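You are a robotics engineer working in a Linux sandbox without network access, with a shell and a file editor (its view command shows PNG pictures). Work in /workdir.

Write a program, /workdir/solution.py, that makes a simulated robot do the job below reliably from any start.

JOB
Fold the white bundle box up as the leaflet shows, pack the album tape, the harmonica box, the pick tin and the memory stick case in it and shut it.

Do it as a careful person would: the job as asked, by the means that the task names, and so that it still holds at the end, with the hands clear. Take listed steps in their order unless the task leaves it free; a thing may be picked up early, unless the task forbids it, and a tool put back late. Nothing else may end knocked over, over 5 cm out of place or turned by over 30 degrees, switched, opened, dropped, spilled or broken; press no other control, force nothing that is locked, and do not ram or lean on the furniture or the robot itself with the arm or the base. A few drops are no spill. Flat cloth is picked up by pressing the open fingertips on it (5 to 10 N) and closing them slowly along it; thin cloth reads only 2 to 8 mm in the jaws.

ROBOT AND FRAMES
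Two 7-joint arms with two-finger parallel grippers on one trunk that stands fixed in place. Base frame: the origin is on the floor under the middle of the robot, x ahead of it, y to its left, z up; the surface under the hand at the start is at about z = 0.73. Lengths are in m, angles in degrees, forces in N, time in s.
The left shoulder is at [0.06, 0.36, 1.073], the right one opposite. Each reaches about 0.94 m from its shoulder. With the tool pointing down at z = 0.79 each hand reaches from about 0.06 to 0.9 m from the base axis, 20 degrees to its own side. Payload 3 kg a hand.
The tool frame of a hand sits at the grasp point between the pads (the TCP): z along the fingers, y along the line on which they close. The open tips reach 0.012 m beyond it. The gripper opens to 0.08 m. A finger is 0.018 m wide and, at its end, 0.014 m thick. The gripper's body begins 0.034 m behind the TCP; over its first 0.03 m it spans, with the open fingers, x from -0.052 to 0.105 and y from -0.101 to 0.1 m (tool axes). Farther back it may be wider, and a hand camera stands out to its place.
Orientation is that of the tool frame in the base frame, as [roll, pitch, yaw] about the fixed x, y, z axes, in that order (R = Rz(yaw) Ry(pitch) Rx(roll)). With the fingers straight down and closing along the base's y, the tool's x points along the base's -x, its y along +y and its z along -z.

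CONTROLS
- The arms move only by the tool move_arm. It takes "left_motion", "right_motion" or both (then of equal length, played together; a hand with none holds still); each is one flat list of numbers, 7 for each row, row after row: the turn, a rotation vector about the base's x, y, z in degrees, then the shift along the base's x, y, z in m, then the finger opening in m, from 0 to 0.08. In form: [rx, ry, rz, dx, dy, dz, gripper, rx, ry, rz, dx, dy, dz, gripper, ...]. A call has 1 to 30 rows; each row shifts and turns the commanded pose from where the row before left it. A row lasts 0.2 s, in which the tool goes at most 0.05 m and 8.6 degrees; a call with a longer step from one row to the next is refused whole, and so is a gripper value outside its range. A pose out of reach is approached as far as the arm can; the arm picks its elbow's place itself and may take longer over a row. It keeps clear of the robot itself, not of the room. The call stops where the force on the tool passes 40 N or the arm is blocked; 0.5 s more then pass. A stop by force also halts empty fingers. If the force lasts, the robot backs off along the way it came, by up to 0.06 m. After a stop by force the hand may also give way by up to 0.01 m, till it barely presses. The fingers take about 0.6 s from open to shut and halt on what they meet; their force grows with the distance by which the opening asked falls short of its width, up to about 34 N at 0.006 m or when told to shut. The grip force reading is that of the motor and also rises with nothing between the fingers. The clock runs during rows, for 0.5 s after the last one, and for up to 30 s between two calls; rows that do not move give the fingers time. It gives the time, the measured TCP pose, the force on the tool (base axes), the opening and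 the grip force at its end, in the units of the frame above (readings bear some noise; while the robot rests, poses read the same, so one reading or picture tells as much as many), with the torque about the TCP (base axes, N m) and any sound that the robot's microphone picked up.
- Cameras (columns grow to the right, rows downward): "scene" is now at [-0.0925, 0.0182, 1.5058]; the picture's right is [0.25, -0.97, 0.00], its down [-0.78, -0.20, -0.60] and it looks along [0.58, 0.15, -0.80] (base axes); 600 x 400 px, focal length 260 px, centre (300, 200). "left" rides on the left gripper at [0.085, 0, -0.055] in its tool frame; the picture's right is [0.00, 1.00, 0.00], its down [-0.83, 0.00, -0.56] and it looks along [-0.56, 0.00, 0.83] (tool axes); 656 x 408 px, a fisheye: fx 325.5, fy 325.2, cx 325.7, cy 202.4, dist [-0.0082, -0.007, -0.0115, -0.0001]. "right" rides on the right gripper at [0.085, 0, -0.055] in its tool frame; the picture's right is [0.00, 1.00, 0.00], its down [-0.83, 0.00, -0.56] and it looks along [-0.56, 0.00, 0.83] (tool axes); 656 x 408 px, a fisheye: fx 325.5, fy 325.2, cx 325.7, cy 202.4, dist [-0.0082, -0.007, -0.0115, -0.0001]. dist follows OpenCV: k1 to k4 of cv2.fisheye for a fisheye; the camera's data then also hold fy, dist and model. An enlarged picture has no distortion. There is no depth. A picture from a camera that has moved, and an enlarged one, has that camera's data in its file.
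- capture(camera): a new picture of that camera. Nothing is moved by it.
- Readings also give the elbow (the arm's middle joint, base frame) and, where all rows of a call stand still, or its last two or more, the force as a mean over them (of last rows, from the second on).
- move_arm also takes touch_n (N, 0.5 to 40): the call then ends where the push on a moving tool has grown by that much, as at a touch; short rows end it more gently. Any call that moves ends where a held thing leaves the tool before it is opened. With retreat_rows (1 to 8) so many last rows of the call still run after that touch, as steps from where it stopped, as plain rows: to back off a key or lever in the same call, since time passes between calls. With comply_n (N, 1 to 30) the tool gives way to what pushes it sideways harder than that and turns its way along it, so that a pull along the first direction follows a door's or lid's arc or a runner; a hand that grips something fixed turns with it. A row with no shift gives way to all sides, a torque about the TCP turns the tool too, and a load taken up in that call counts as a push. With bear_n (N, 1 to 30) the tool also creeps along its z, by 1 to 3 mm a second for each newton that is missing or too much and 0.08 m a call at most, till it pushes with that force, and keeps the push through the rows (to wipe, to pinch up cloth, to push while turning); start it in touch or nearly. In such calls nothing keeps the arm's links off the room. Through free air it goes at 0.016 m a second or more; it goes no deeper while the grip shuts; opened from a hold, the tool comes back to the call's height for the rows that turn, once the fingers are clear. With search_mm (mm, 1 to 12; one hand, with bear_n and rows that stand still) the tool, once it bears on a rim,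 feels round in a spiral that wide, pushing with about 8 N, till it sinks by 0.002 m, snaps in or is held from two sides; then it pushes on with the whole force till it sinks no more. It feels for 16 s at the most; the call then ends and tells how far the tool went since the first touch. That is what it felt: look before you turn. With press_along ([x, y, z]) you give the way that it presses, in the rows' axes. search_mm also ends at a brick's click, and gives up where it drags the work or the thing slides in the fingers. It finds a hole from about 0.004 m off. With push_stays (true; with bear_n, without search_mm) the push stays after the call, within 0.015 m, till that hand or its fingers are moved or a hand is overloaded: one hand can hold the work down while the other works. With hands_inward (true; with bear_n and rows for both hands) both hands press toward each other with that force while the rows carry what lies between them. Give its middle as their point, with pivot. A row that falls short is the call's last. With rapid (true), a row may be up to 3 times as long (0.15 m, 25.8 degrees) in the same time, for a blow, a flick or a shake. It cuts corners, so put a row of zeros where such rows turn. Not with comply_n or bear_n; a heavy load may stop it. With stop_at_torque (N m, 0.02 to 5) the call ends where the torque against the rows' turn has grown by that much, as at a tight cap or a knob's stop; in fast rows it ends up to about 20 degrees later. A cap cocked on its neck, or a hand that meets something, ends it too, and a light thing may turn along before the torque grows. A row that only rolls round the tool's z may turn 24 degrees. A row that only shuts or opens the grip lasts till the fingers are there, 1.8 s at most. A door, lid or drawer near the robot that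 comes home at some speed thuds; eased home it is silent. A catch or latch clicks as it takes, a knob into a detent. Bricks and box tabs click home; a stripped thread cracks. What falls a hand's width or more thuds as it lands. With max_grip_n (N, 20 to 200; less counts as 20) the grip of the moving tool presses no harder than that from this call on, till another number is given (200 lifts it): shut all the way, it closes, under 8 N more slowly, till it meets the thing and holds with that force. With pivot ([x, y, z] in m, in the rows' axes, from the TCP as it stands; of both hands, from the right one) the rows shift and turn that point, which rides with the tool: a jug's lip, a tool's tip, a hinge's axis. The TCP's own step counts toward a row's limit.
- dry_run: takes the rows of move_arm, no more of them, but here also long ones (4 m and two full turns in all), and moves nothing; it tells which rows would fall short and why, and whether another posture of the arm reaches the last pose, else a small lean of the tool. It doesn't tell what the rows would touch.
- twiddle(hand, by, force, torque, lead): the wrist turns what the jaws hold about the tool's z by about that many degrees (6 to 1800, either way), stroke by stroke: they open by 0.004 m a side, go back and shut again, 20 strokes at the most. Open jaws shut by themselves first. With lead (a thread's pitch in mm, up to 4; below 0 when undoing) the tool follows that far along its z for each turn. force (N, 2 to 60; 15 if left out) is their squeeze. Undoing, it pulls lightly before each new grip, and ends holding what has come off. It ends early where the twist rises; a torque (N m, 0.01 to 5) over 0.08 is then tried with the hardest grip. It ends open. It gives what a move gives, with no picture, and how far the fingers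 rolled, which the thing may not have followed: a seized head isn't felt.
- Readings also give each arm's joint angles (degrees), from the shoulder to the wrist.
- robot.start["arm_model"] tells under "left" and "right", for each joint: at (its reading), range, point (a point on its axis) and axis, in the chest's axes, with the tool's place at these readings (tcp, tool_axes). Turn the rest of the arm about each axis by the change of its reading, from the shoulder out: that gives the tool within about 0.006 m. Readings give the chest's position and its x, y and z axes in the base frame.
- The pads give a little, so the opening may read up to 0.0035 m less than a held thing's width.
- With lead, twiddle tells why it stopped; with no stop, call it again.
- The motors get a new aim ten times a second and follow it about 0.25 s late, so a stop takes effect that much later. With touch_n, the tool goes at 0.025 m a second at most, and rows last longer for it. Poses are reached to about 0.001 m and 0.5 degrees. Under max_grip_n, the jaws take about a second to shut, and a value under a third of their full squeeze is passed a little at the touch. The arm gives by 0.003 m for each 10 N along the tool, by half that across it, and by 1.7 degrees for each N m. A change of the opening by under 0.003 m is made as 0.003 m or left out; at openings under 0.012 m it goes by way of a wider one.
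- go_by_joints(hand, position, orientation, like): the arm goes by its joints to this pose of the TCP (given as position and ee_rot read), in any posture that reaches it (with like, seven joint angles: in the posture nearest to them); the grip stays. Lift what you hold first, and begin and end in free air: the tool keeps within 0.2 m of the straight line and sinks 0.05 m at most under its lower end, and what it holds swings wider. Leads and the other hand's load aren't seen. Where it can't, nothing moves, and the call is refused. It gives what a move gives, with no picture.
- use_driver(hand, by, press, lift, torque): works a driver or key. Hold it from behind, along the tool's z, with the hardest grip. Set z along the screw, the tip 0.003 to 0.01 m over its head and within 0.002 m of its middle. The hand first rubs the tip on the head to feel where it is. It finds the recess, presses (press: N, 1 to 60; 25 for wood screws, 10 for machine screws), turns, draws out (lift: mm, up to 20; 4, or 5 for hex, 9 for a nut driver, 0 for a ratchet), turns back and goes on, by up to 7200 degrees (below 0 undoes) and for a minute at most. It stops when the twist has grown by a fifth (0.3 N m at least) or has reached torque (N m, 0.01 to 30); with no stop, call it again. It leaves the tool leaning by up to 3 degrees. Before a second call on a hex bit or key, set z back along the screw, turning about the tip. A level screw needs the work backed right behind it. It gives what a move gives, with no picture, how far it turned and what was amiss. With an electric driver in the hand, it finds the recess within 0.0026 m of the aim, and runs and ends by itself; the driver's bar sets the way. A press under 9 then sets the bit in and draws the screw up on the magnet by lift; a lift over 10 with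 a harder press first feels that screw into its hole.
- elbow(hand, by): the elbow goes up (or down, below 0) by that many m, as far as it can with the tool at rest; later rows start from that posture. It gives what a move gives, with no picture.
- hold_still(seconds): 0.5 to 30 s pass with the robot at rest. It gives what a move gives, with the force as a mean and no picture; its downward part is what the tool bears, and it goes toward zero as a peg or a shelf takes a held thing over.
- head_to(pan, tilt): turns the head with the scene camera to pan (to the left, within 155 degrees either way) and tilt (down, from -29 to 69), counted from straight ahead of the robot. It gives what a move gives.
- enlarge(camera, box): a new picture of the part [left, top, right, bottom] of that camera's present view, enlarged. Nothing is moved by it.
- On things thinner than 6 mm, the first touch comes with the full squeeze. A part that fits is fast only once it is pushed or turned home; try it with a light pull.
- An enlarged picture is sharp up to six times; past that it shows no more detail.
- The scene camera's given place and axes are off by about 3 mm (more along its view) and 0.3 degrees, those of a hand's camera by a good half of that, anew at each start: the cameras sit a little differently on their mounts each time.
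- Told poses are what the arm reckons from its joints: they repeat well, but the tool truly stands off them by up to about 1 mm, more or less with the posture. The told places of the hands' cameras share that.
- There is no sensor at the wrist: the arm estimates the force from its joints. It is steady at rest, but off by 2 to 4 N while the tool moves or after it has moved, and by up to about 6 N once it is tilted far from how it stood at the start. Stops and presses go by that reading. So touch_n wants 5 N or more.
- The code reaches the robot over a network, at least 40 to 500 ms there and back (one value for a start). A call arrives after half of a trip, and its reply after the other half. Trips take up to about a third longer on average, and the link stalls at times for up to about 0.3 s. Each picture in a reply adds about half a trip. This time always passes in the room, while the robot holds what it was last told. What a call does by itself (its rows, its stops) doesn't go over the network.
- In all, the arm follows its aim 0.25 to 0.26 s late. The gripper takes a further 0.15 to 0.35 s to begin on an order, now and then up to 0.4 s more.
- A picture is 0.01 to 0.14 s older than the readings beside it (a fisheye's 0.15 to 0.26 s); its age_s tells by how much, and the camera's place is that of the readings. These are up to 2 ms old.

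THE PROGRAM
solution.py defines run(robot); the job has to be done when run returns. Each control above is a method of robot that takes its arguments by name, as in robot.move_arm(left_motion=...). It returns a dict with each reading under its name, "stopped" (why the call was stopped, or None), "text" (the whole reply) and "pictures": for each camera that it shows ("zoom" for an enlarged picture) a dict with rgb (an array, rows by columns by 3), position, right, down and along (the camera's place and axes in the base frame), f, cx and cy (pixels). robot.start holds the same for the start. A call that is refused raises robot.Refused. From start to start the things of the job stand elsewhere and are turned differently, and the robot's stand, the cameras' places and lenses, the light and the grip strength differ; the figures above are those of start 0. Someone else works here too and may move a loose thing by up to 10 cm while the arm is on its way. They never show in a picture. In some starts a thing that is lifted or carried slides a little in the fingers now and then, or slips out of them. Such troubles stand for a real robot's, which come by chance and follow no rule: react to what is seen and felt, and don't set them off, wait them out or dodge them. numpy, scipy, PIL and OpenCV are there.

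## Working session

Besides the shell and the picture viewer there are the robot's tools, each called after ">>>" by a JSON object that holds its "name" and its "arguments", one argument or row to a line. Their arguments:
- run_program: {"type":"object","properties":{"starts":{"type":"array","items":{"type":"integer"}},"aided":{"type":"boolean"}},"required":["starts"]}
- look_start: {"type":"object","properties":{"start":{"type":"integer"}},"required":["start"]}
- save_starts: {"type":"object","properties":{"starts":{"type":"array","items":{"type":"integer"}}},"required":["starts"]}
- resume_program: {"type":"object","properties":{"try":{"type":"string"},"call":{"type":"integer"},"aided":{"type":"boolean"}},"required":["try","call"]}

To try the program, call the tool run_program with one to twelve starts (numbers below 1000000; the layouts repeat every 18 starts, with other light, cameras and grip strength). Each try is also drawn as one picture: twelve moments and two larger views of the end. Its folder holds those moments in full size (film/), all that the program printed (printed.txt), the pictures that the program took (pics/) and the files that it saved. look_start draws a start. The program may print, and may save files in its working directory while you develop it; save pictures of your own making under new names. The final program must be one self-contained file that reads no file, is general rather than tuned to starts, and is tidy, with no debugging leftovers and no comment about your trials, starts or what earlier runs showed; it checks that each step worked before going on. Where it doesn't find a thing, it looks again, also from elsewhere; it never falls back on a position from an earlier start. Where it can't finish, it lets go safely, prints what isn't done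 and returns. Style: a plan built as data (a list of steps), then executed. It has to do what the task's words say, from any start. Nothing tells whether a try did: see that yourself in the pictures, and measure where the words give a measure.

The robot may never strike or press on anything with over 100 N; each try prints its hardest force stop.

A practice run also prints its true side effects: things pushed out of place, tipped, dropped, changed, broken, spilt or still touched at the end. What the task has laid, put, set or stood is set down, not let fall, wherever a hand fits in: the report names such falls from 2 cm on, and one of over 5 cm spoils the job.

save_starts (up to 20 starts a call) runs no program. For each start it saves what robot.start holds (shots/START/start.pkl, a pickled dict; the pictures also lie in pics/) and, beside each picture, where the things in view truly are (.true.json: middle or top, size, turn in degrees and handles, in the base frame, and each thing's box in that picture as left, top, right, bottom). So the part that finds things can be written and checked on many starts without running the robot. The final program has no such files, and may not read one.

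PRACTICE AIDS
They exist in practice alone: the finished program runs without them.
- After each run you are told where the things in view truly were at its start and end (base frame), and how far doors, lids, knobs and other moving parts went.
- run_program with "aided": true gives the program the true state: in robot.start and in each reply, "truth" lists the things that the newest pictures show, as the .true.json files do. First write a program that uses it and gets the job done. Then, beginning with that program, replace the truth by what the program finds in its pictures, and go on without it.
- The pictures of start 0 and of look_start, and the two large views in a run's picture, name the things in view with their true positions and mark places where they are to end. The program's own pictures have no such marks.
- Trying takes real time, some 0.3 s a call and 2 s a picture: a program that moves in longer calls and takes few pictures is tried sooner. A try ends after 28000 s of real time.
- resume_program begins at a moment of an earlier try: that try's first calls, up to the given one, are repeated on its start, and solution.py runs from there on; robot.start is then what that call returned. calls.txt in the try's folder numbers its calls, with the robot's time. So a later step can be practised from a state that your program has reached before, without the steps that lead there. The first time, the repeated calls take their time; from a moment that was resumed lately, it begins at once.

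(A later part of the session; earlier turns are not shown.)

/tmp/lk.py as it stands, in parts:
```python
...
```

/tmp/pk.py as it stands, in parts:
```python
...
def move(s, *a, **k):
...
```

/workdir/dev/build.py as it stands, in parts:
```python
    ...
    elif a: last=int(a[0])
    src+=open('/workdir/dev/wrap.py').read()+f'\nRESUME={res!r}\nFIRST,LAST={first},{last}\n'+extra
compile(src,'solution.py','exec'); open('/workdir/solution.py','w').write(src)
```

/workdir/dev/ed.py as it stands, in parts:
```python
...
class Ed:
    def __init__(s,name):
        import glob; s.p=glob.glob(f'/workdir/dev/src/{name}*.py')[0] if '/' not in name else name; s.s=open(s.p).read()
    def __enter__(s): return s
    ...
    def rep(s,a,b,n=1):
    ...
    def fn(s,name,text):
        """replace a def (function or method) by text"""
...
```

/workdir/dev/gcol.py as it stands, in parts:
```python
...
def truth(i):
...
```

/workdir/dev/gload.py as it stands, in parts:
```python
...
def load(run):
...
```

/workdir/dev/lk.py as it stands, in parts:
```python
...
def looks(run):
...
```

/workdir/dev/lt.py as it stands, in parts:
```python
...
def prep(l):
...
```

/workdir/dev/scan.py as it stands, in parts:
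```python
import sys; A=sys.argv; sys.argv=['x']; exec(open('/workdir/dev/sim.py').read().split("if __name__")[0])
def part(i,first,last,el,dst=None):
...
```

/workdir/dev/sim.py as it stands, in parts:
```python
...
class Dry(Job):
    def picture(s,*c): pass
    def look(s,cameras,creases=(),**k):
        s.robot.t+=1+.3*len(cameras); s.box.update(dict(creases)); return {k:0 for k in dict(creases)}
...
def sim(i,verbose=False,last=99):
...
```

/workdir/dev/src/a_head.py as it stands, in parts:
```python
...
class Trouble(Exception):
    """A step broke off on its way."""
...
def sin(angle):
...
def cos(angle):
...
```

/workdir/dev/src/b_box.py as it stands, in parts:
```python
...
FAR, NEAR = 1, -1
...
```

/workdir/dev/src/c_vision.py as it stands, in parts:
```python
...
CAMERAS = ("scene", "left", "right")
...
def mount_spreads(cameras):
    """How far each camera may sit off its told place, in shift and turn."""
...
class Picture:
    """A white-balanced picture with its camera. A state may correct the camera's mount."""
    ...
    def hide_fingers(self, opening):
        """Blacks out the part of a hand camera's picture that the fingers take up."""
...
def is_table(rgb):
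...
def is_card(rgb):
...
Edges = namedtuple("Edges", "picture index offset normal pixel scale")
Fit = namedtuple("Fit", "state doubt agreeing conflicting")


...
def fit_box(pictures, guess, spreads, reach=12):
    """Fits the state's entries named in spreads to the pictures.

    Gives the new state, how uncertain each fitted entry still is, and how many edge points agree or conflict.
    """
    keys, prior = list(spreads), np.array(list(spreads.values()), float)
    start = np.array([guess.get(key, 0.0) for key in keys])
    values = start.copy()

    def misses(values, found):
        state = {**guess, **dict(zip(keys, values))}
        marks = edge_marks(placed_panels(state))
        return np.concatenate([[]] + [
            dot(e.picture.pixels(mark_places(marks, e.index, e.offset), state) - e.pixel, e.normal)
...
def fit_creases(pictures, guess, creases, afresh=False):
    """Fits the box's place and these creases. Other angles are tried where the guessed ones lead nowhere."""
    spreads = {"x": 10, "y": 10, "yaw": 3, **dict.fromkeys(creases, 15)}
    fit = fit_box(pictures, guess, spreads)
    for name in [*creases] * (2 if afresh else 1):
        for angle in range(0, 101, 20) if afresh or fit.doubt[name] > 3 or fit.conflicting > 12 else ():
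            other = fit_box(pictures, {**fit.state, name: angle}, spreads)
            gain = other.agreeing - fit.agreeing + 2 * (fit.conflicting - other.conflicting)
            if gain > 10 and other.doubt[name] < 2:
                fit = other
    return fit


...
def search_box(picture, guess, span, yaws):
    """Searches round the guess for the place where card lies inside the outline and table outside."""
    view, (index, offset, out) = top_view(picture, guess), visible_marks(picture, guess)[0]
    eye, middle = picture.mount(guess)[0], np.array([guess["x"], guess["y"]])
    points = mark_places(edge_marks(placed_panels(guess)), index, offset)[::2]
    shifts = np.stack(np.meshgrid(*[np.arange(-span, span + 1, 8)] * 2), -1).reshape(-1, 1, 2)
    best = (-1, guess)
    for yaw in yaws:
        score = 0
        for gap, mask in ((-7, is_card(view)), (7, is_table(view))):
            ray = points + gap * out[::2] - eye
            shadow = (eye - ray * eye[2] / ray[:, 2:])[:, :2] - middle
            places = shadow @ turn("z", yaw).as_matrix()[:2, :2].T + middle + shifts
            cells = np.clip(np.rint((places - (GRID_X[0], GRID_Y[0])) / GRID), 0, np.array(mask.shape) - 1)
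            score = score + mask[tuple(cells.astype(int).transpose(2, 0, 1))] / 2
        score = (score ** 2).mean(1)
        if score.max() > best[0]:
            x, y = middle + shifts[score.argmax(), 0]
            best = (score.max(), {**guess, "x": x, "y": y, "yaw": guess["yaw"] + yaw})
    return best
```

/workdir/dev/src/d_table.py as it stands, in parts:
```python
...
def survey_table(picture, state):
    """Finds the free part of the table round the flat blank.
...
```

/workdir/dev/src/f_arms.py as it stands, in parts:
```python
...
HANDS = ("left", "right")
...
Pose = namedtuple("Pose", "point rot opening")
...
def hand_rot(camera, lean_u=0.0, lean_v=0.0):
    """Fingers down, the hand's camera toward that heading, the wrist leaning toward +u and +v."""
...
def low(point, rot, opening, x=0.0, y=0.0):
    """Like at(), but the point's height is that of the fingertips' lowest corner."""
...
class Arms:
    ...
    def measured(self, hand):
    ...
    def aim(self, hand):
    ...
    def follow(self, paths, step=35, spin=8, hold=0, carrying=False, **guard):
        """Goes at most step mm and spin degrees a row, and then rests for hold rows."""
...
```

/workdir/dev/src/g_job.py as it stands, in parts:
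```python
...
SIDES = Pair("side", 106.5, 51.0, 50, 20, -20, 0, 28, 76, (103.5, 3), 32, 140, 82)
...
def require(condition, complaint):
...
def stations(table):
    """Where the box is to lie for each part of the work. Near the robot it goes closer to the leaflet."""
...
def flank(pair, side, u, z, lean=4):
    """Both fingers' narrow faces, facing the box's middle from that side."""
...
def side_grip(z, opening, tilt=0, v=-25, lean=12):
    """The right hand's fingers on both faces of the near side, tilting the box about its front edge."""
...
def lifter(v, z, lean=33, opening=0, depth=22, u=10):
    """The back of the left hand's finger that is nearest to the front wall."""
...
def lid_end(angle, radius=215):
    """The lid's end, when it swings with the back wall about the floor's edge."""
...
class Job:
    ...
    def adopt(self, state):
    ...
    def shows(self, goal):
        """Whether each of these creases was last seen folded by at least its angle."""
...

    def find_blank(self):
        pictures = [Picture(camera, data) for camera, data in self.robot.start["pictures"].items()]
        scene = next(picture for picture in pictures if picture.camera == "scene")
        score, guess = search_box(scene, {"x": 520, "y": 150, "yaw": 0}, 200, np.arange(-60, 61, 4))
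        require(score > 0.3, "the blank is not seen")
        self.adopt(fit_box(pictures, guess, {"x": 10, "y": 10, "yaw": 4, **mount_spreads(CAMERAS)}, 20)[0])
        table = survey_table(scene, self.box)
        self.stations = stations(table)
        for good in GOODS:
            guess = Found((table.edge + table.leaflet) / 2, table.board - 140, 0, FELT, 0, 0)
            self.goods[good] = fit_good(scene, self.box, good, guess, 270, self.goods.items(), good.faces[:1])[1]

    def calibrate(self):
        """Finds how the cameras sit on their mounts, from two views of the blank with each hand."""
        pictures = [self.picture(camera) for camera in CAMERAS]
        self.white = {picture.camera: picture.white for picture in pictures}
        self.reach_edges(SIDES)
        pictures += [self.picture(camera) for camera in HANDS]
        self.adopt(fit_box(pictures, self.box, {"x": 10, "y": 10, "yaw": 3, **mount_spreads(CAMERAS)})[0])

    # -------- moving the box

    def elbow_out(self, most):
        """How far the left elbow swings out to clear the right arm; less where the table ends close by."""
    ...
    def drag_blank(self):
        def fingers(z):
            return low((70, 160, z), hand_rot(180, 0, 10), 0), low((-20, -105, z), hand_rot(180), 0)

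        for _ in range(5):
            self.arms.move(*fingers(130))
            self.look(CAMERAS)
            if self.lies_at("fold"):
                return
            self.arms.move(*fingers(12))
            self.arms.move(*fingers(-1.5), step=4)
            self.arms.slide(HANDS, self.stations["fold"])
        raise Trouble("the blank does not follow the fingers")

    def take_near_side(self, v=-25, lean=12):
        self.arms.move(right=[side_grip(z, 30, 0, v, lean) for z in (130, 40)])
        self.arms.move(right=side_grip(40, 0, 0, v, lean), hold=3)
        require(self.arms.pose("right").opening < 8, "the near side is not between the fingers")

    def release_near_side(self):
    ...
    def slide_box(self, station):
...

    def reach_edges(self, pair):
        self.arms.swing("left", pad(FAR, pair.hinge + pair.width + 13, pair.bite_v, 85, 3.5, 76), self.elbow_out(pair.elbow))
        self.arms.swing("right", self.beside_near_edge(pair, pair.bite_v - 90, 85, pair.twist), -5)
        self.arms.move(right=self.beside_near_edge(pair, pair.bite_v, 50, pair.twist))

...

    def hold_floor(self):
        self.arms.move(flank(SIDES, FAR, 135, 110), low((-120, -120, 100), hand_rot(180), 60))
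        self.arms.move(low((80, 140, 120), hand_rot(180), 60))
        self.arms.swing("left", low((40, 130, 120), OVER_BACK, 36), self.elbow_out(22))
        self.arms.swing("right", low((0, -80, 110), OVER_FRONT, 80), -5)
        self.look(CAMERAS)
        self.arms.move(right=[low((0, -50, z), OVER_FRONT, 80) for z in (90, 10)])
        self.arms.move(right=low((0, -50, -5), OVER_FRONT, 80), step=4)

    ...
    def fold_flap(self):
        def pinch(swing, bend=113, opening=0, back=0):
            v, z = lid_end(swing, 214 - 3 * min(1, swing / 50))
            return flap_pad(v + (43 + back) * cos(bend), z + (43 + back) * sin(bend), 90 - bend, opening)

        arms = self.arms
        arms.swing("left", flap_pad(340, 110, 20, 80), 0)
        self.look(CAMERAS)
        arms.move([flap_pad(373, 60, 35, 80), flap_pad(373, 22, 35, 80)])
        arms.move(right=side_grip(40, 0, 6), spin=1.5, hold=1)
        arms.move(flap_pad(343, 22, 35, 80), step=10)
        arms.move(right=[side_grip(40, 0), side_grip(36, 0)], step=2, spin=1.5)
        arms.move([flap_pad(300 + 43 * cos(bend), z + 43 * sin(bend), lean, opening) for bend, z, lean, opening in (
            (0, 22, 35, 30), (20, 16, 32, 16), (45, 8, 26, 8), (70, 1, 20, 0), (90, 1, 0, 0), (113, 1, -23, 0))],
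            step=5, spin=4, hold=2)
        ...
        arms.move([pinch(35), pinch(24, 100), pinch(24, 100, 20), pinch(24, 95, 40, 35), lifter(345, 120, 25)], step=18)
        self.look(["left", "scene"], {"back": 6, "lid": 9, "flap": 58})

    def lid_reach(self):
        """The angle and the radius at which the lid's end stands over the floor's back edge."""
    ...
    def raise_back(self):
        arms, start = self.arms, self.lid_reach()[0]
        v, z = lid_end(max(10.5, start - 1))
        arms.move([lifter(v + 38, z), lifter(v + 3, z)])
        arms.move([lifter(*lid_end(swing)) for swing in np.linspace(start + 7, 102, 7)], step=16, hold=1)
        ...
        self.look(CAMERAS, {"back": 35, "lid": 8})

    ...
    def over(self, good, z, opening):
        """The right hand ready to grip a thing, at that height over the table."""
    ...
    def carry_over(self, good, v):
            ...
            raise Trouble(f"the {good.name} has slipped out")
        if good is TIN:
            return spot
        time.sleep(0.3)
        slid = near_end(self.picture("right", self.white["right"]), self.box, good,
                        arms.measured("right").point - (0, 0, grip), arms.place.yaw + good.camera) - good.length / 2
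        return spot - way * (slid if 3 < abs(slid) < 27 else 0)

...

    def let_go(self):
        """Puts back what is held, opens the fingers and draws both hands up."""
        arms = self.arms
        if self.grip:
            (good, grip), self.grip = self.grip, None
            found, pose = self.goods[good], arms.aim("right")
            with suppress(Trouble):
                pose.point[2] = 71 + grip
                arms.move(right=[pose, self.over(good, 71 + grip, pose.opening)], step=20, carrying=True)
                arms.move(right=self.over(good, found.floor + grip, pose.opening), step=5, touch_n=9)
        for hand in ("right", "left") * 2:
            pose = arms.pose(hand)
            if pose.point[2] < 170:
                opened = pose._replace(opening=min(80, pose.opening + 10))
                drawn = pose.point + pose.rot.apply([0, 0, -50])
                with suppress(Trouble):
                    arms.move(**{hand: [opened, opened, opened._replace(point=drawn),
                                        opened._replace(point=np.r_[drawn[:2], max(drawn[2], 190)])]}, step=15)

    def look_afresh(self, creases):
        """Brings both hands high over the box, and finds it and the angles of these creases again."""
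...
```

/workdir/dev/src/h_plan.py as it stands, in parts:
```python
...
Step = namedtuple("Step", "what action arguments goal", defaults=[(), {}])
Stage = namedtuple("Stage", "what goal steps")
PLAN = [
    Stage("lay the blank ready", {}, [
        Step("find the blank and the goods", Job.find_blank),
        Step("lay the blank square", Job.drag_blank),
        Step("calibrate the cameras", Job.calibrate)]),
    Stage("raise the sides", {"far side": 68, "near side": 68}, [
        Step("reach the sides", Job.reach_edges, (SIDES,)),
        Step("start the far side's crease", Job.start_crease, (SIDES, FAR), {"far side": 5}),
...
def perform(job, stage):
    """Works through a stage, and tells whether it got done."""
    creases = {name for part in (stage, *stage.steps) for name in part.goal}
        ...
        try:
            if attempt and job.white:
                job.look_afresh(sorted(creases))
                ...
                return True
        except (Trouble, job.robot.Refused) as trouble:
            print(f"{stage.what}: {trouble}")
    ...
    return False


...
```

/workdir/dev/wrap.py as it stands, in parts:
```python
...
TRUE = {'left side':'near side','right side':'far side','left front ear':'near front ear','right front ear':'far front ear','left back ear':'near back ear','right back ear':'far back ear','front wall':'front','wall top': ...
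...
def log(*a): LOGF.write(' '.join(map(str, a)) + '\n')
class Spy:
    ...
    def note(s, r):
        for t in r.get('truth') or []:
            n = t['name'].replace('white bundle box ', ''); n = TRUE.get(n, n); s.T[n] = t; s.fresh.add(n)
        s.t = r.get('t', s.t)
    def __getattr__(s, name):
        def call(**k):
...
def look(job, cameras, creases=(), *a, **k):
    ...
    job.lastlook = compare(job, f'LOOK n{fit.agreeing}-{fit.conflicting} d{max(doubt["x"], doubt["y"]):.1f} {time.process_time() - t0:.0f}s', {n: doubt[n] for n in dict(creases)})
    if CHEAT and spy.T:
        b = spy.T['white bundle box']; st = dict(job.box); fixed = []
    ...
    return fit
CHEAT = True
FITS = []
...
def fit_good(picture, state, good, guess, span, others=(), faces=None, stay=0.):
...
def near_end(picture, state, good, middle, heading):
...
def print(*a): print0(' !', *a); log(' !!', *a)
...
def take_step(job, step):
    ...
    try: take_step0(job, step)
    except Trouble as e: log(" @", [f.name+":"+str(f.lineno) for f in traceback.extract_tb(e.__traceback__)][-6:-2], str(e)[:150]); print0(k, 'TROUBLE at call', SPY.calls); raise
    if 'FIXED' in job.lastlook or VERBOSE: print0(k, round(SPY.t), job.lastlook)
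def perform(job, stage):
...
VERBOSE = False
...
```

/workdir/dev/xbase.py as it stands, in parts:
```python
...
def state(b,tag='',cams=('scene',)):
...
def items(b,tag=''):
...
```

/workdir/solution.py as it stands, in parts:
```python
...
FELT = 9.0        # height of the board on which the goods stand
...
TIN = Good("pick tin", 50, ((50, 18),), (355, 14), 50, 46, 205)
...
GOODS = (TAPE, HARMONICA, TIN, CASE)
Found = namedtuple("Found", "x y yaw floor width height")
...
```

```bash
cd /workdir/dev; export OMP_NUM_THREADS=1; cat > /tmp/e1.py <<'EOF'
import sys; sys.path.insert(0,'/workdir/dev')
from ed import Ed
with Ed('c_') as e:
    e.rep('''Fit = namedtuple("Fit", "state doubt agreeing conflicting")
''','''PLACE_SPREADS = {"x": 10, "y": 10, "yaw": 3}


class Fit(namedtuple("Fit", "state doubt agreeing conflicting")):
    """A state, how uncertain its fitted entries are, and how many edge points agree or conflict with it."""

    @property
    def merit(self):
        return self.agreeing - 2 * self.conflicting

    @property
    def convincing(self):
        return self.agreeing > 70 and self.conflicting <= 12
''')
    e.rep('''    """Fits the state's entries named in spreads to the pictures.

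    Gives the new state, how uncertain each fitted entry still is, and how many edge points agree or conflict.
    """
''','''    """Fits the state's entries named in spreads to the pictures."""
''')
    e.rep('''spreads = {"x": 10, "y": 10, "yaw": 3, **dict.fromkeys(creases, 15)}''','''spreads = {**PLACE_SPREADS, **dict.fromkeys(creases, 15)}''')
    e.rep('''            gain = other.agreeing - fit.agreeing + 2 * (fit.conflicting - other.conflicting)
            if gain > 10 and other.doubt[name] < 2:''','''            if other.merit > fit.merit + 10 and other.doubt[name] < 2:''')
    e.rep('''    best = (-1, guess)
    for yaw in yaws:
        score = 0
        for gap, mask in ((-7, is_card(view)), (7, is_table(view))):''','''    masks, best, place = ((-7, is_card(view)), (7, is_table(view))), 0, guess
    for yaw in yaws if len(points) else ():
        score = 0
        for gap, mask in masks:''')
    e.rep('''        if score.max() > best[0]:
            x, y = middle + shifts[score.argmax(), 0]
            best = (score.max(), {**guess, "x": x, "y": y, "yaw": guess["yaw"] + yaw})
    return best
''','''        if score.max() > best:
            x, y = middle + shifts[score.argmax(), 0]
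            best, place = score.max(), {**guess, "x": x, "y": y, "yaw": guess["yaw"] + yaw}
    return place


def seek_box(pictures, guess, span, turn_span, spreads):
    """Searches one picture after the other for a box that may lie far from the guess."""
    fits = []
    for picture in pictures:
        rough = search_box(picture, guess, span, np.arange(-turn_span, turn_span + 1, 4))
        fits.append(fit_box(pictures, search_box(picture, rough, 24, (-3, 0, 3)), spreads, 20))
        if fits[-1].convincing:
            break
    return max(fits, key=lambda fit: fit.merit)
''')
with Ed('g_') as e:
    e.fn('look','''
    def pictures(self, cameras):
        """New pictures of the resting scene, without the fingers."""
        time.sleep(0.3)
        pictures = [self.picture(camera) for camera in cameras]
        for picture in pictures:
            if picture.camera in HANDS:
                picture.hide_fingers(self.arms.pose(picture.camera).opening)
        return pictures

    def look(self, cameras, creases=(), afresh=False):
        """Measures the box's place and these creases, starting from the angles given for them."""
        pictures, creases, before = self.pictures(cameras), dict(creases), self.arms.place
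        guess = {**self.box, **before._asdict(), **creases}
        fit = fit_creases(pictures, guess, creases, afresh)
        if not fit.convincing:
            sought = seek_box(pictures, guess, 128, 40, PLACE_SPREADS)
            if sought.merit > fit.merit + 30:
                fit = fit_creases(pictures, sought.state, creases, afresh)
        if fit.agreeing < 35:
            raise Trouble("the box is not seen")
        self.adopt(fit.state)
        if not afresh and not self.lies_at(before, 25):
            raise Trouble("the box has moved")
        return fit
''')
    e.fn('find_blank','''
    def find_blank(self):
        """Finds the blank, if need be with the head turned and the hands elsewhere, and then the table and the goods."""
        for pan in (None, 10, 35, -15):
            if pan is not None:
                self.robot.head_to(pan=pan, tilt=52)
                self.arms.move(*(Pose(np.array([520, y + 5 * pan, 310]), hand_rot(180), 80) for y in (420, -200)))
            pictures = self.pictures(CAMERAS)
            fit = seek_box(pictures, {"x": 520, "y": 150, "yaw": 0}, 200, 60, {**PLACE_SPREADS, **mount_spreads(CAMERAS)})
            if fit.convincing:
                break
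        else:
            raise Trouble("the blank is not seen")
        table = survey_table(pictures[0], fit.state)
        for good in GOODS:
            guess = Found((table.edge + table.leaflet) / 2, table.board - 140, 0, FELT, 0, 0)
            self.goods[good] = fit_good(pictures[0], fit.state, good, guess, 270, self.goods.items(), good.faces[:1])[1]
        self.adopt(fit.state)
        self.stations = stations(table)
''')
    e.fn('calibrate','''
    def calibrate(self):
        """Finds how the cameras sit on their mounts, from two views of the blank with each hand."""
        pictures = self.pictures(CAMERAS)
        self.white = {picture.camera: picture.white for picture in pictures}
        self.reach_edges(SIDES)
        fit = fit_box(pictures + self.pictures(HANDS), self.box, {**PLACE_SPREADS, **mount_spreads(CAMERAS)})
        if not fit.convincing:
            raise Trouble("the views of the blank do not agree")
        self.adopt(fit.state)
''')
    e.fn('lies_at','''
    def lies_at(self, place, within):
        """Whether the box lies within so many mm of the place, and within a third as many degrees."""
        miss = np.subtract(self.arms.place, place)
        return np.hypot(miss[0], miss[1]) < within and abs(miss[2]) < within / 3
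''')
    e.rep('''            if self.lies_at("fold"):''','''            if self.lies_at(self.stations["fold"], 7):''')
    e.rep('''    def take_near_side(self, v=-25, lean=12):''','''    def keep_blank_square(self):
        if not self.lies_at(self.stations["fold"], 24):
            self.drag_blank()

    def take_near_side(self, v=-25, lean=12):''')
    e.rep('''        require(self.arms.pose("right").opening < 8, "the near side is not between the fingers")''',
    '''        if not 1.2 < self.arms.pose("right").opening < 8:
            raise Trouble("the near side is not between the fingers")''')
    e.rep('''        self.look(["left", "scene"], {"back": 6, "lid": 9, "flap": 58})
''','''        self.look(["left", "scene"], {"back": 12, "lid": 5, "flap": 58})
        require(self.lid_reach()[0] > 8, "the lid does not stand off the table")
''')
    e.rep('''        v, z = lid_end(max(10.5, start - 1))
        arms.move([lifter(v + 38, z), lifter(v + 3, z)])''','''        v, z = lid_end(max(11.5, start - 1))
        arms.move([lifter(v + 50, z + 70, 25), lifter(v + 38, z), lifter(v + 3, z)], side_grip(36, 0))''')
    e.rep('''        if good is TIN:
            return spot
        time.sleep(0.3)
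        slid = near_end(self.picture("right", self.white["right"]), self.box, good,
                        arms.measured("right").point - (0, 0, grip), arms.place.yaw + good.camera) - good.length / 2''',
    '''        self.look(["left", "scene"])
        if good is TIN:
            return spot
        slid = near_end(self.picture("right", self.white["right"]), self.box, good,
                        arms.measured("right").point - (0, 0, grip), arms.place.yaw + good.camera) - good.length / 2''')
    e.fn('let_go','''
    def let_go(self):
        """Puts back what is held, opens the fingers and draws both hands up; if that fails, away from the robot."""
        arms = self.arms
        if self.grip:
            (good, grip), self.grip = self.grip, None
            found, pose = self.goods[good], arms.aim("right")
            with suppress(Trouble, self.robot.Refused):
                pose.point[2] = 71 + grip
                arms.move(right=[pose, self.over(good, 71 + grip, pose.opening)], step=20, carrying=True)
                arms.move(right=self.over(good, found.floor + grip, pose.opening), step=5, touch_n=9)
        for hand, ahead in (("right", 0), ("left", 0), ("right", 50), ("left", 0)):
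            pose = arms.measured(hand)
            if pose.point[2] < 170:
                opened = pose._replace(opening=min(80, pose.opening + 10))
                drawn = pose.point + pose.rot.apply([0, 0, -50]) + (ahead, 0, 0)
                with suppress(Trouble, self.robot.Refused):
                    arms.follow({hand: [opened, opened, opened._replace(point=drawn),
                                        opened._replace(point=np.r_[drawn[:2], max(drawn[2], 190)])]}, step=15)
''')
with Ed('h_') as e:
    e.rep('''    Stage("lay the blank ready", {}, [
        Step("find the blank and the goods", Job.find_blank),
''','''    Stage("look round", {}, [
        Step("find the blank and the goods", Job.find_blank)]),
    Stage("lay the blank ready", {}, [
''')
    e.rep('if attempt and job.white:','if attempt and job.stations:')
    e.rep('except (Trouble, job.robot.Refused) as trouble:','except Exception as trouble:')
    e.rep('''"""Works through a stage, and tells whether it got done."""''','''"""Works through a stage, and tells whether it got done. Whatever goes wrong, the hands let go safely."""''')
with Ed('g_') as e:
    e.rep('''    def reach_edges(self, pair):
''','''    def reach_sides(self):
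        self.keep_blank_square()
        self.reach_edges(SIDES)

    def reach_edges(self, pair):
''')
    e.rep('''    def hold_floor(self):
        self.arms.move(flank(SIDES, FAR, 135, 110), low((-120, -120, 100), hand_rot(180), 60))
''','''    def hold_floor(self):
        self.arms.move(flank(SIDES, FAR, 135, 110), low((-120, -120, 100), hand_rot(180), 60))
        self.keep_blank_square()
''')
with Ed('h_') as e:
    e.rep('''Step("reach the sides", Job.reach_edges, (SIDES,))''','''Step("reach the sides", Job.reach_sides)''')
with Ed('/workdir/dev/wrap.py') as e:
    e.rep('CHEAT = True','CHEAT = False')
    e.rep('''n = t['name'].replace('white bundle box ', ''); n = TRUE.get(n, n); s.T[n] = t''','''n = t['name'].replace('white bundle box ', ''); n = TRUE.get(n, n)
            if n in s.T and 'centre' in t and 'now' not in t and np.hypot(*np.subtract(t['centre'], s.T[n]['centre'])[:2]) > .012: log('   MOVED', s.calls, n, 1000 * np.subtract(t['centre'], s.T[n]['centre']), t['yaw'] - s.T[n]['yaw'])
            s.T[n] = t''')
    e.rep('''    if CHEAT and spy.T:''','''    if any(n in spy.fresh and abs(spy.T[n]['now'] - job.box[n]) > 9 and n not in ('top', 'inner') for n in dict(creases)): job.lastlook += ' OFF'
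    if CHEAT and spy.T:''')
    e.rep("if 'FIXED' in job.lastlook or VERBOSE","if 'FIXED' in job.lastlook or 'OFF' in job.lastlook and k < 35 or VERBOSE")
    e.rep("    except Trouble as e: log(","    except Exception as e: log(")
EOF
python3 /tmp/e1.py; cat vt.py | head -40; cat lt.py
```

```text
import sys,json,glob,pickle,time
sys.path.insert(0,'/workdir/dev')
from lib import load
for f in sorted(glob.glob('/workdir/dev/src/[a-d]*.py')): exec(compile(open(f).read(),f,'exec'))
from PIL import Image,ImageDraw
np.set_printoptions(precision=1,suppress=True,linewidth=200)
def pic(f):
    c=f.split('_')[-1][:-4]; return Picture('scene' if c=='zoom' else c,load(f))
def overlay(p,state,reach=2,k=2):
    im=Image.fromarray(np.clip(p.rgb,0,255).astype('uint8')).resize((p.rgb.shape[1]*k,p.rgb.shape[0]*k),Image.BICUBIC); d=ImageDraw.Draw(im)
    m=edge_marks(placed_panels(state))
    for (i,o,_),c in zip(visible_marks(p,state),('red','blue')):
        for x,y in (p.pixels(mark_places(m,i,o),state)+.5)*k: d.ellipse([x-1.5,y-1.5,x+1.5,y+1.5],fill=c)
    for e,c in zip(measure_edges(p,state,reach),('yellow','cyan')):
        for x,y in (e.pixel+.5)*k: d.ellipse([x-1,y-1,x+1,y+1],fill=c)
    return im
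def truth(i): return {t['name']:t for c in('scene','left','right') for t in json.load(open(f'/workdir/shots/{i}/pics/000_{c}.true.json'))['things']}
def mounts(*cams): return mount_spreads(cams)
def sheet(ims,cols,f='/tmp/a.png'):
    w,h=max(i.size[0] for i in ims),max(i.size[1] for i in ims); W=Image.new('RGB',(w*cols,h*-(-len(ims)//cols)))
    for i,im in enumerate(ims): W.paste(im,(i%cols*w,i//cols*h))
    W.save(f)
# lt.py [-a] RUN_START ... : redo the looks offline
from lk import *
def short(n): return ''.join(w[0] for w in n.split()) if ' ' in n else n
def prep(l):
    ps=pictures(l); r,s=l['run'].split('_'); J=pickle.load(open(f'/workdir/runs/{r}_start{s}/dev.pkl','rb'))['joints']; j=[x for c,x in J if c<l['calls'][0]]
    for p in ps:
        if p.camera!='scene' and j: p.hide_fingers(1000*j[-1][p.camera+'_opening'])
    return ps
def redo(l):
    t0=time.process_time(); f=fit_creases(prep(l),l['guess'],l['creases']); T=l['truth']; b=T['white bundle box']
    e=turn('z',-f.state['yaw']).apply([f.state['x']-1000*b['centre'][0],f.state['y']-1000*b['centre'][1],0]); bad=np.hypot(*e[:2])>4 and 'white bundle box' in l['fresh'] or abs(f.state['yaw']-b['yaw'])>1.5 or f.conflicting>12
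    s=f"{l['run']} {l['step']} n{f.agreeing}-{f.conflicting} e{e[:2]} y{f.state['yaw']-b['yaw']:.1f} {time.process_time()-t0:.0f}s"
    for n in l['creases']:
        t=T[n]['now'] if n in l['fresh'] else np.nan; s+=f" {short(n)}={f.state[n]:.0f}~{f.doubt[n]:.0f}/{t:.0f}"; bad|=abs(t-f.state[n])>5 and f.doubt[n]<6 and not (l['step']==35 and n=='lid' and t>88 and f.state[n]>88) or abs(t-f.state[n])>9 and l['step']!=35
    return bad,s,f.agreeing,f.conflicting
if __name__=='__main__':
    from multiprocessing import Pool
    L=[l for a in sys.argv[1:] if a!='-a' for l in looks(a)]; R=Pool(2).map(redo,L)
    for bad,s,*_ in R:
        if bad or '-a' in sys.argv: print(s)
    print(len(R),'looks; agreeing pct',np.percentile([r[2] for r in R],[0,5,50]),'conflicts',np.percentile([r[3] for r in R],[50,90,100]))
```

```bash
cd /workdir/dev; export OMP_NUM_THREADS=1; cat > /tmp/e1.py <<'EOF'
import sys; sys.path.insert(0,'/workdir/dev')
from ed import Ed
with Ed('g_') as e:
    e.fn('keep_blank_square','''
    def keep_blank_square(self):
        if self.lies_at(self.stations["fold"], 24):
            return
        if self.shows({"near side": 68}):
            self.slide_box("fold")
            self.release_near_side()
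        else:
            self.drag_blank()
''')
EOF
python3 /tmp/e1.py; cat > /tmp/t1.py <<'EOF'
import sys; sys.path.insert(0,'/workdir/dev')
from lt import *
for i in range(18):
    st=pickle.load(open(f'/workdir/shots/{i}/start.pkl','rb')); ps=[Picture(c,st['pictures'][c]) for c in CAMERAS]
    for p in ps[1:]: p.hide_fingers(80)
    t0=time.process_time(); f=seek_box(ps,{"x": 520, "y": 150, "yaw": 0}, 200, 60, {**PLACE_SPREADS, **mount_spreads(CAMERAS)}); b=truth(i)['white bundle box']
    print(i,f.agreeing,f.conflicting,np.array([f.state['x']-1000*b['centre'][0],f.state['y']-1000*b['centre'][1],f.state['yaw']-b['yaw']]),np.array(survey_table(ps[0],f.state)),f'{time.process_time()-t0:.0f}s')
rng=np.random.default_rng(0)
for l in looks('109_10'):
    ps=prep(l); g=dict(l['guess']); a=rng.uniform(0,360); d=rng.uniform(30,100); g['x']+=d*cos(a); g['y']+=d*sin(a); g['yaw']+=rng.uniform(-15,15)
    t0=time.process_time(); f0=fit_creases(ps,g,l['creases']); f=f0
    if not f.convincing:
        s=seek_box(ps,g,128,40,PLACE_SPREADS)
        if s.merit>f.merit+30: f=fit_creases(ps,s.state,l['creases'])
    print(l['step'],l['cameras'],f'{d:.0f}',f0.agreeing,f0.conflicting,'->',f.agreeing,f.conflicting,np.array([f.state[k]-l['state'][k] for k in('x','y','yaw')]),f'{time.process_time()-t0:.0f}s')
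EOF
python3 /tmp/t1.py
```

```text
0 363 1 [ 1.1 -0.6 -0.3] [356. 716. 752.  16.] 1s
1 283 0 [ 0.9 -0.2  0.1] [256. 656. 664. -40.] 1s
2 326 6 [ 2.   1.7 -0.3] [ 308.  576.  716. -156.] 1s
3 250 0 [-0.3 -1.2 -0.3] [304. 668. 680. -64.] 1s
4 264 2 [ 1.5 -0.   0.3] [256. 700. 632.  40.] 1s
5 370 0 [ 0.5 -1.6  0.3] [ 304.  568.  700. -124.] 1s
6 302 0 [ 0.4  0.6 -0.5] [304. 676. 712. -44.] 1s
7 336 2 [-1.   2.4  0.3] [256. 724. 640.  12.] 1s
8 317 3 [-0.1 -0.3  0.4] [356. 608. 748.  64.] 1s
9 300 1 [ 0.4 -1.5 -0.1] [356. 760. 744.   8.] 1s
10 306 0 [-1.6  1.5  0.3] [404. 724. 780.   8.] 1s
11 351 1 [1.1 0.8 0.2] [356. 624. 752. -80.] 1s
12 303 1 [-0.5  0.8 -0.1] [404. 724. 760.  16.] 1s
13 301 0 [-0.7 -0.6 -0.5] [ 304.  620.  692. -124.] 2s
14 293 1 [-0.7 -0.2 -0.2] [ 352.  672.  728. -100.] 1s
15 354 0 [ 1.3  1.1 -0.5] [304. 724. 692.  20.] 1s
16 293 1 [-2.4  0.9 -0.1] [304. 620. 712. -92.] 1s
17 338 0 [ 0.2 -0.1  0.5] [404. 720. 768. -20.] 2s
1 ['scene', 'left', 'right'] 49 23 40 -> 232 0 [-0.   0.1  0. ] 1s
1 ['scene', 'left', 'right'] 87 49 173 -> 233 2 [ 0.1 -0.1  0. ] 1s
1 ['scene', 'left', 'right'] 81 23 133 -> 251 0 [-0.  0. -0.] 1s
4 ['scene', 'left', 'right'] 87 13 44 -> 130 0 [-0.   0.1  0. ] 3s
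5 ['scene', 'left', 'right'] 32 125 0 -> 125 0 [-0. -0. -0.] 2s
7 ['scene', 'left', 'right'] 90 57 76 -> 165 2 [-0.1  0.1 -0. ] 3s
8 ['scene', 'left', 'right'] 60 111 8 -> 111 8 [-1.5  0.  -0.4] 0s
9 ['scene', 'left', 'right'] 77 12 154 -> 224 0 [0.2 0.2 0.1] 1s
10 ['left', 'scene'] 57 155 0 -> 155 0 [-0.1 -0.  -0. ] 3s
11 ['left', 'scene'] 78 86 47 -> 176 1 [-0. -0. -0.] 4s
12 ['right', 'scene'] 57 175 1 -> 175 1 [-0. -0. -0.] 2s
13 ['right', 'scene'] 67 77 42 -> 155 0 [ 0.  0. -0.] 4s
14 ['right', 'scene'] 92 6 59 -> 161 0 [ 0. -0. -0.] 4s
15 ['right', 'scene'] 70 6 66 -> 180 0 [-0.  0. -0.] 8s
17 ['scene', 'left', 'right'] 54 162 0 -> 162 0 [-1.1 -1.  -0.4] 4s
21 ['scene', 'left', 'right'] 46 98 0 -> 98 0 [ 0.2 -0.   0.1] 2s
22 ['scene', 'left', 'right'] 88 29 58 -> 83 0 [0.1 0.  0. ] 3s
24 ['scene', 'left', 'right'] 91 1 112 -> 119 1 [ 0. -0. -0.] 3s
25 ['scene', 'left', 'right'] 41 122 0 -> 122 0 [-0.1  0.1 -0. ] 3s
26 ['scene', 'left', 'right'] 46 144 34 -> 293 7 [-0.  0.  0.] 1s
27 ['scene', 'left', 'right'] 44 182 0 -> 182 0 [-0.1 -0.  -0. ] 0s
27 ['left', 'scene'] 51 21 15 -> 189 0 [-0.1  0.1 -0. ] 5s
28 ['scene', 'left', 'right'] 96 12 131 -> 188 0 [-0.   0.1 -0. ] 5s
34 ['scene', 'left', 'right'] 74 143 1 -> 143 1 [2.5 0.4 0.6] 0s
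34 ['right', 'scene'] 97 3 84 -> 136 0 [-0.  0. -0.] 3s
35 ['scene', 'left', 'right'] 73 256 2 -> 256 2 [ 0.  -0.5  0.1] 3s
```

```bash
cd /workdir/dev; export OMP_NUM_THREADS=1; python3 - <<'EOF'
import sys; sys.path.insert(0,'/workdir/dev')
from ed import Ed
with Ed('/workdir/dev/sim.py') as e:
    e.rep("    def picture(s,*c): pass","    def picture(s,*c): pass\n    def pictures(s,*c): pass")
EOF
python3 sim.py 4,0 && python3 build.py
```

```text
multiprocessing.pool.RemoteTraceback: 
"""
Traceback (most recent call last):
  File "/workdir/dev/sim.py", line 83, in sim
    r.reset(); getattr(j,st.action.__name__)(*st.arguments)
               ~~~~~~~~~~~~~~~~~~~~~~~~~~~~~^^^^^^^^^^^^^^^
  File "/workdir/dev/src/g_job.py", line 394, in go_to_wings
    self.slide_box("wings")
    ~~~~~~~~~~~~~~^^^^^^^^^
  File "/workdir/dev/src/g_job.py", line 236, in slide_box
    self.take_near_side()
    ~~~~~~~~~~~~~~~~~~~^^
  File "/workdir/dev/src/g_job.py", line 229, in take_near_side
    raise Trouble("the near side is not between the fingers")
Trouble: the near side is not between the fingers
"""

The above exception was the direct cause of the following exception:

Traceback (most recent call last):
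  File "/workdir/dev/sim.py", line 93, in <module>
    for l in Pool(2).imap(sim,ls): print(l)
             ~~~~~~~~~~~~^^^^^^^^
Trouble: the near side is not between the fingers
```

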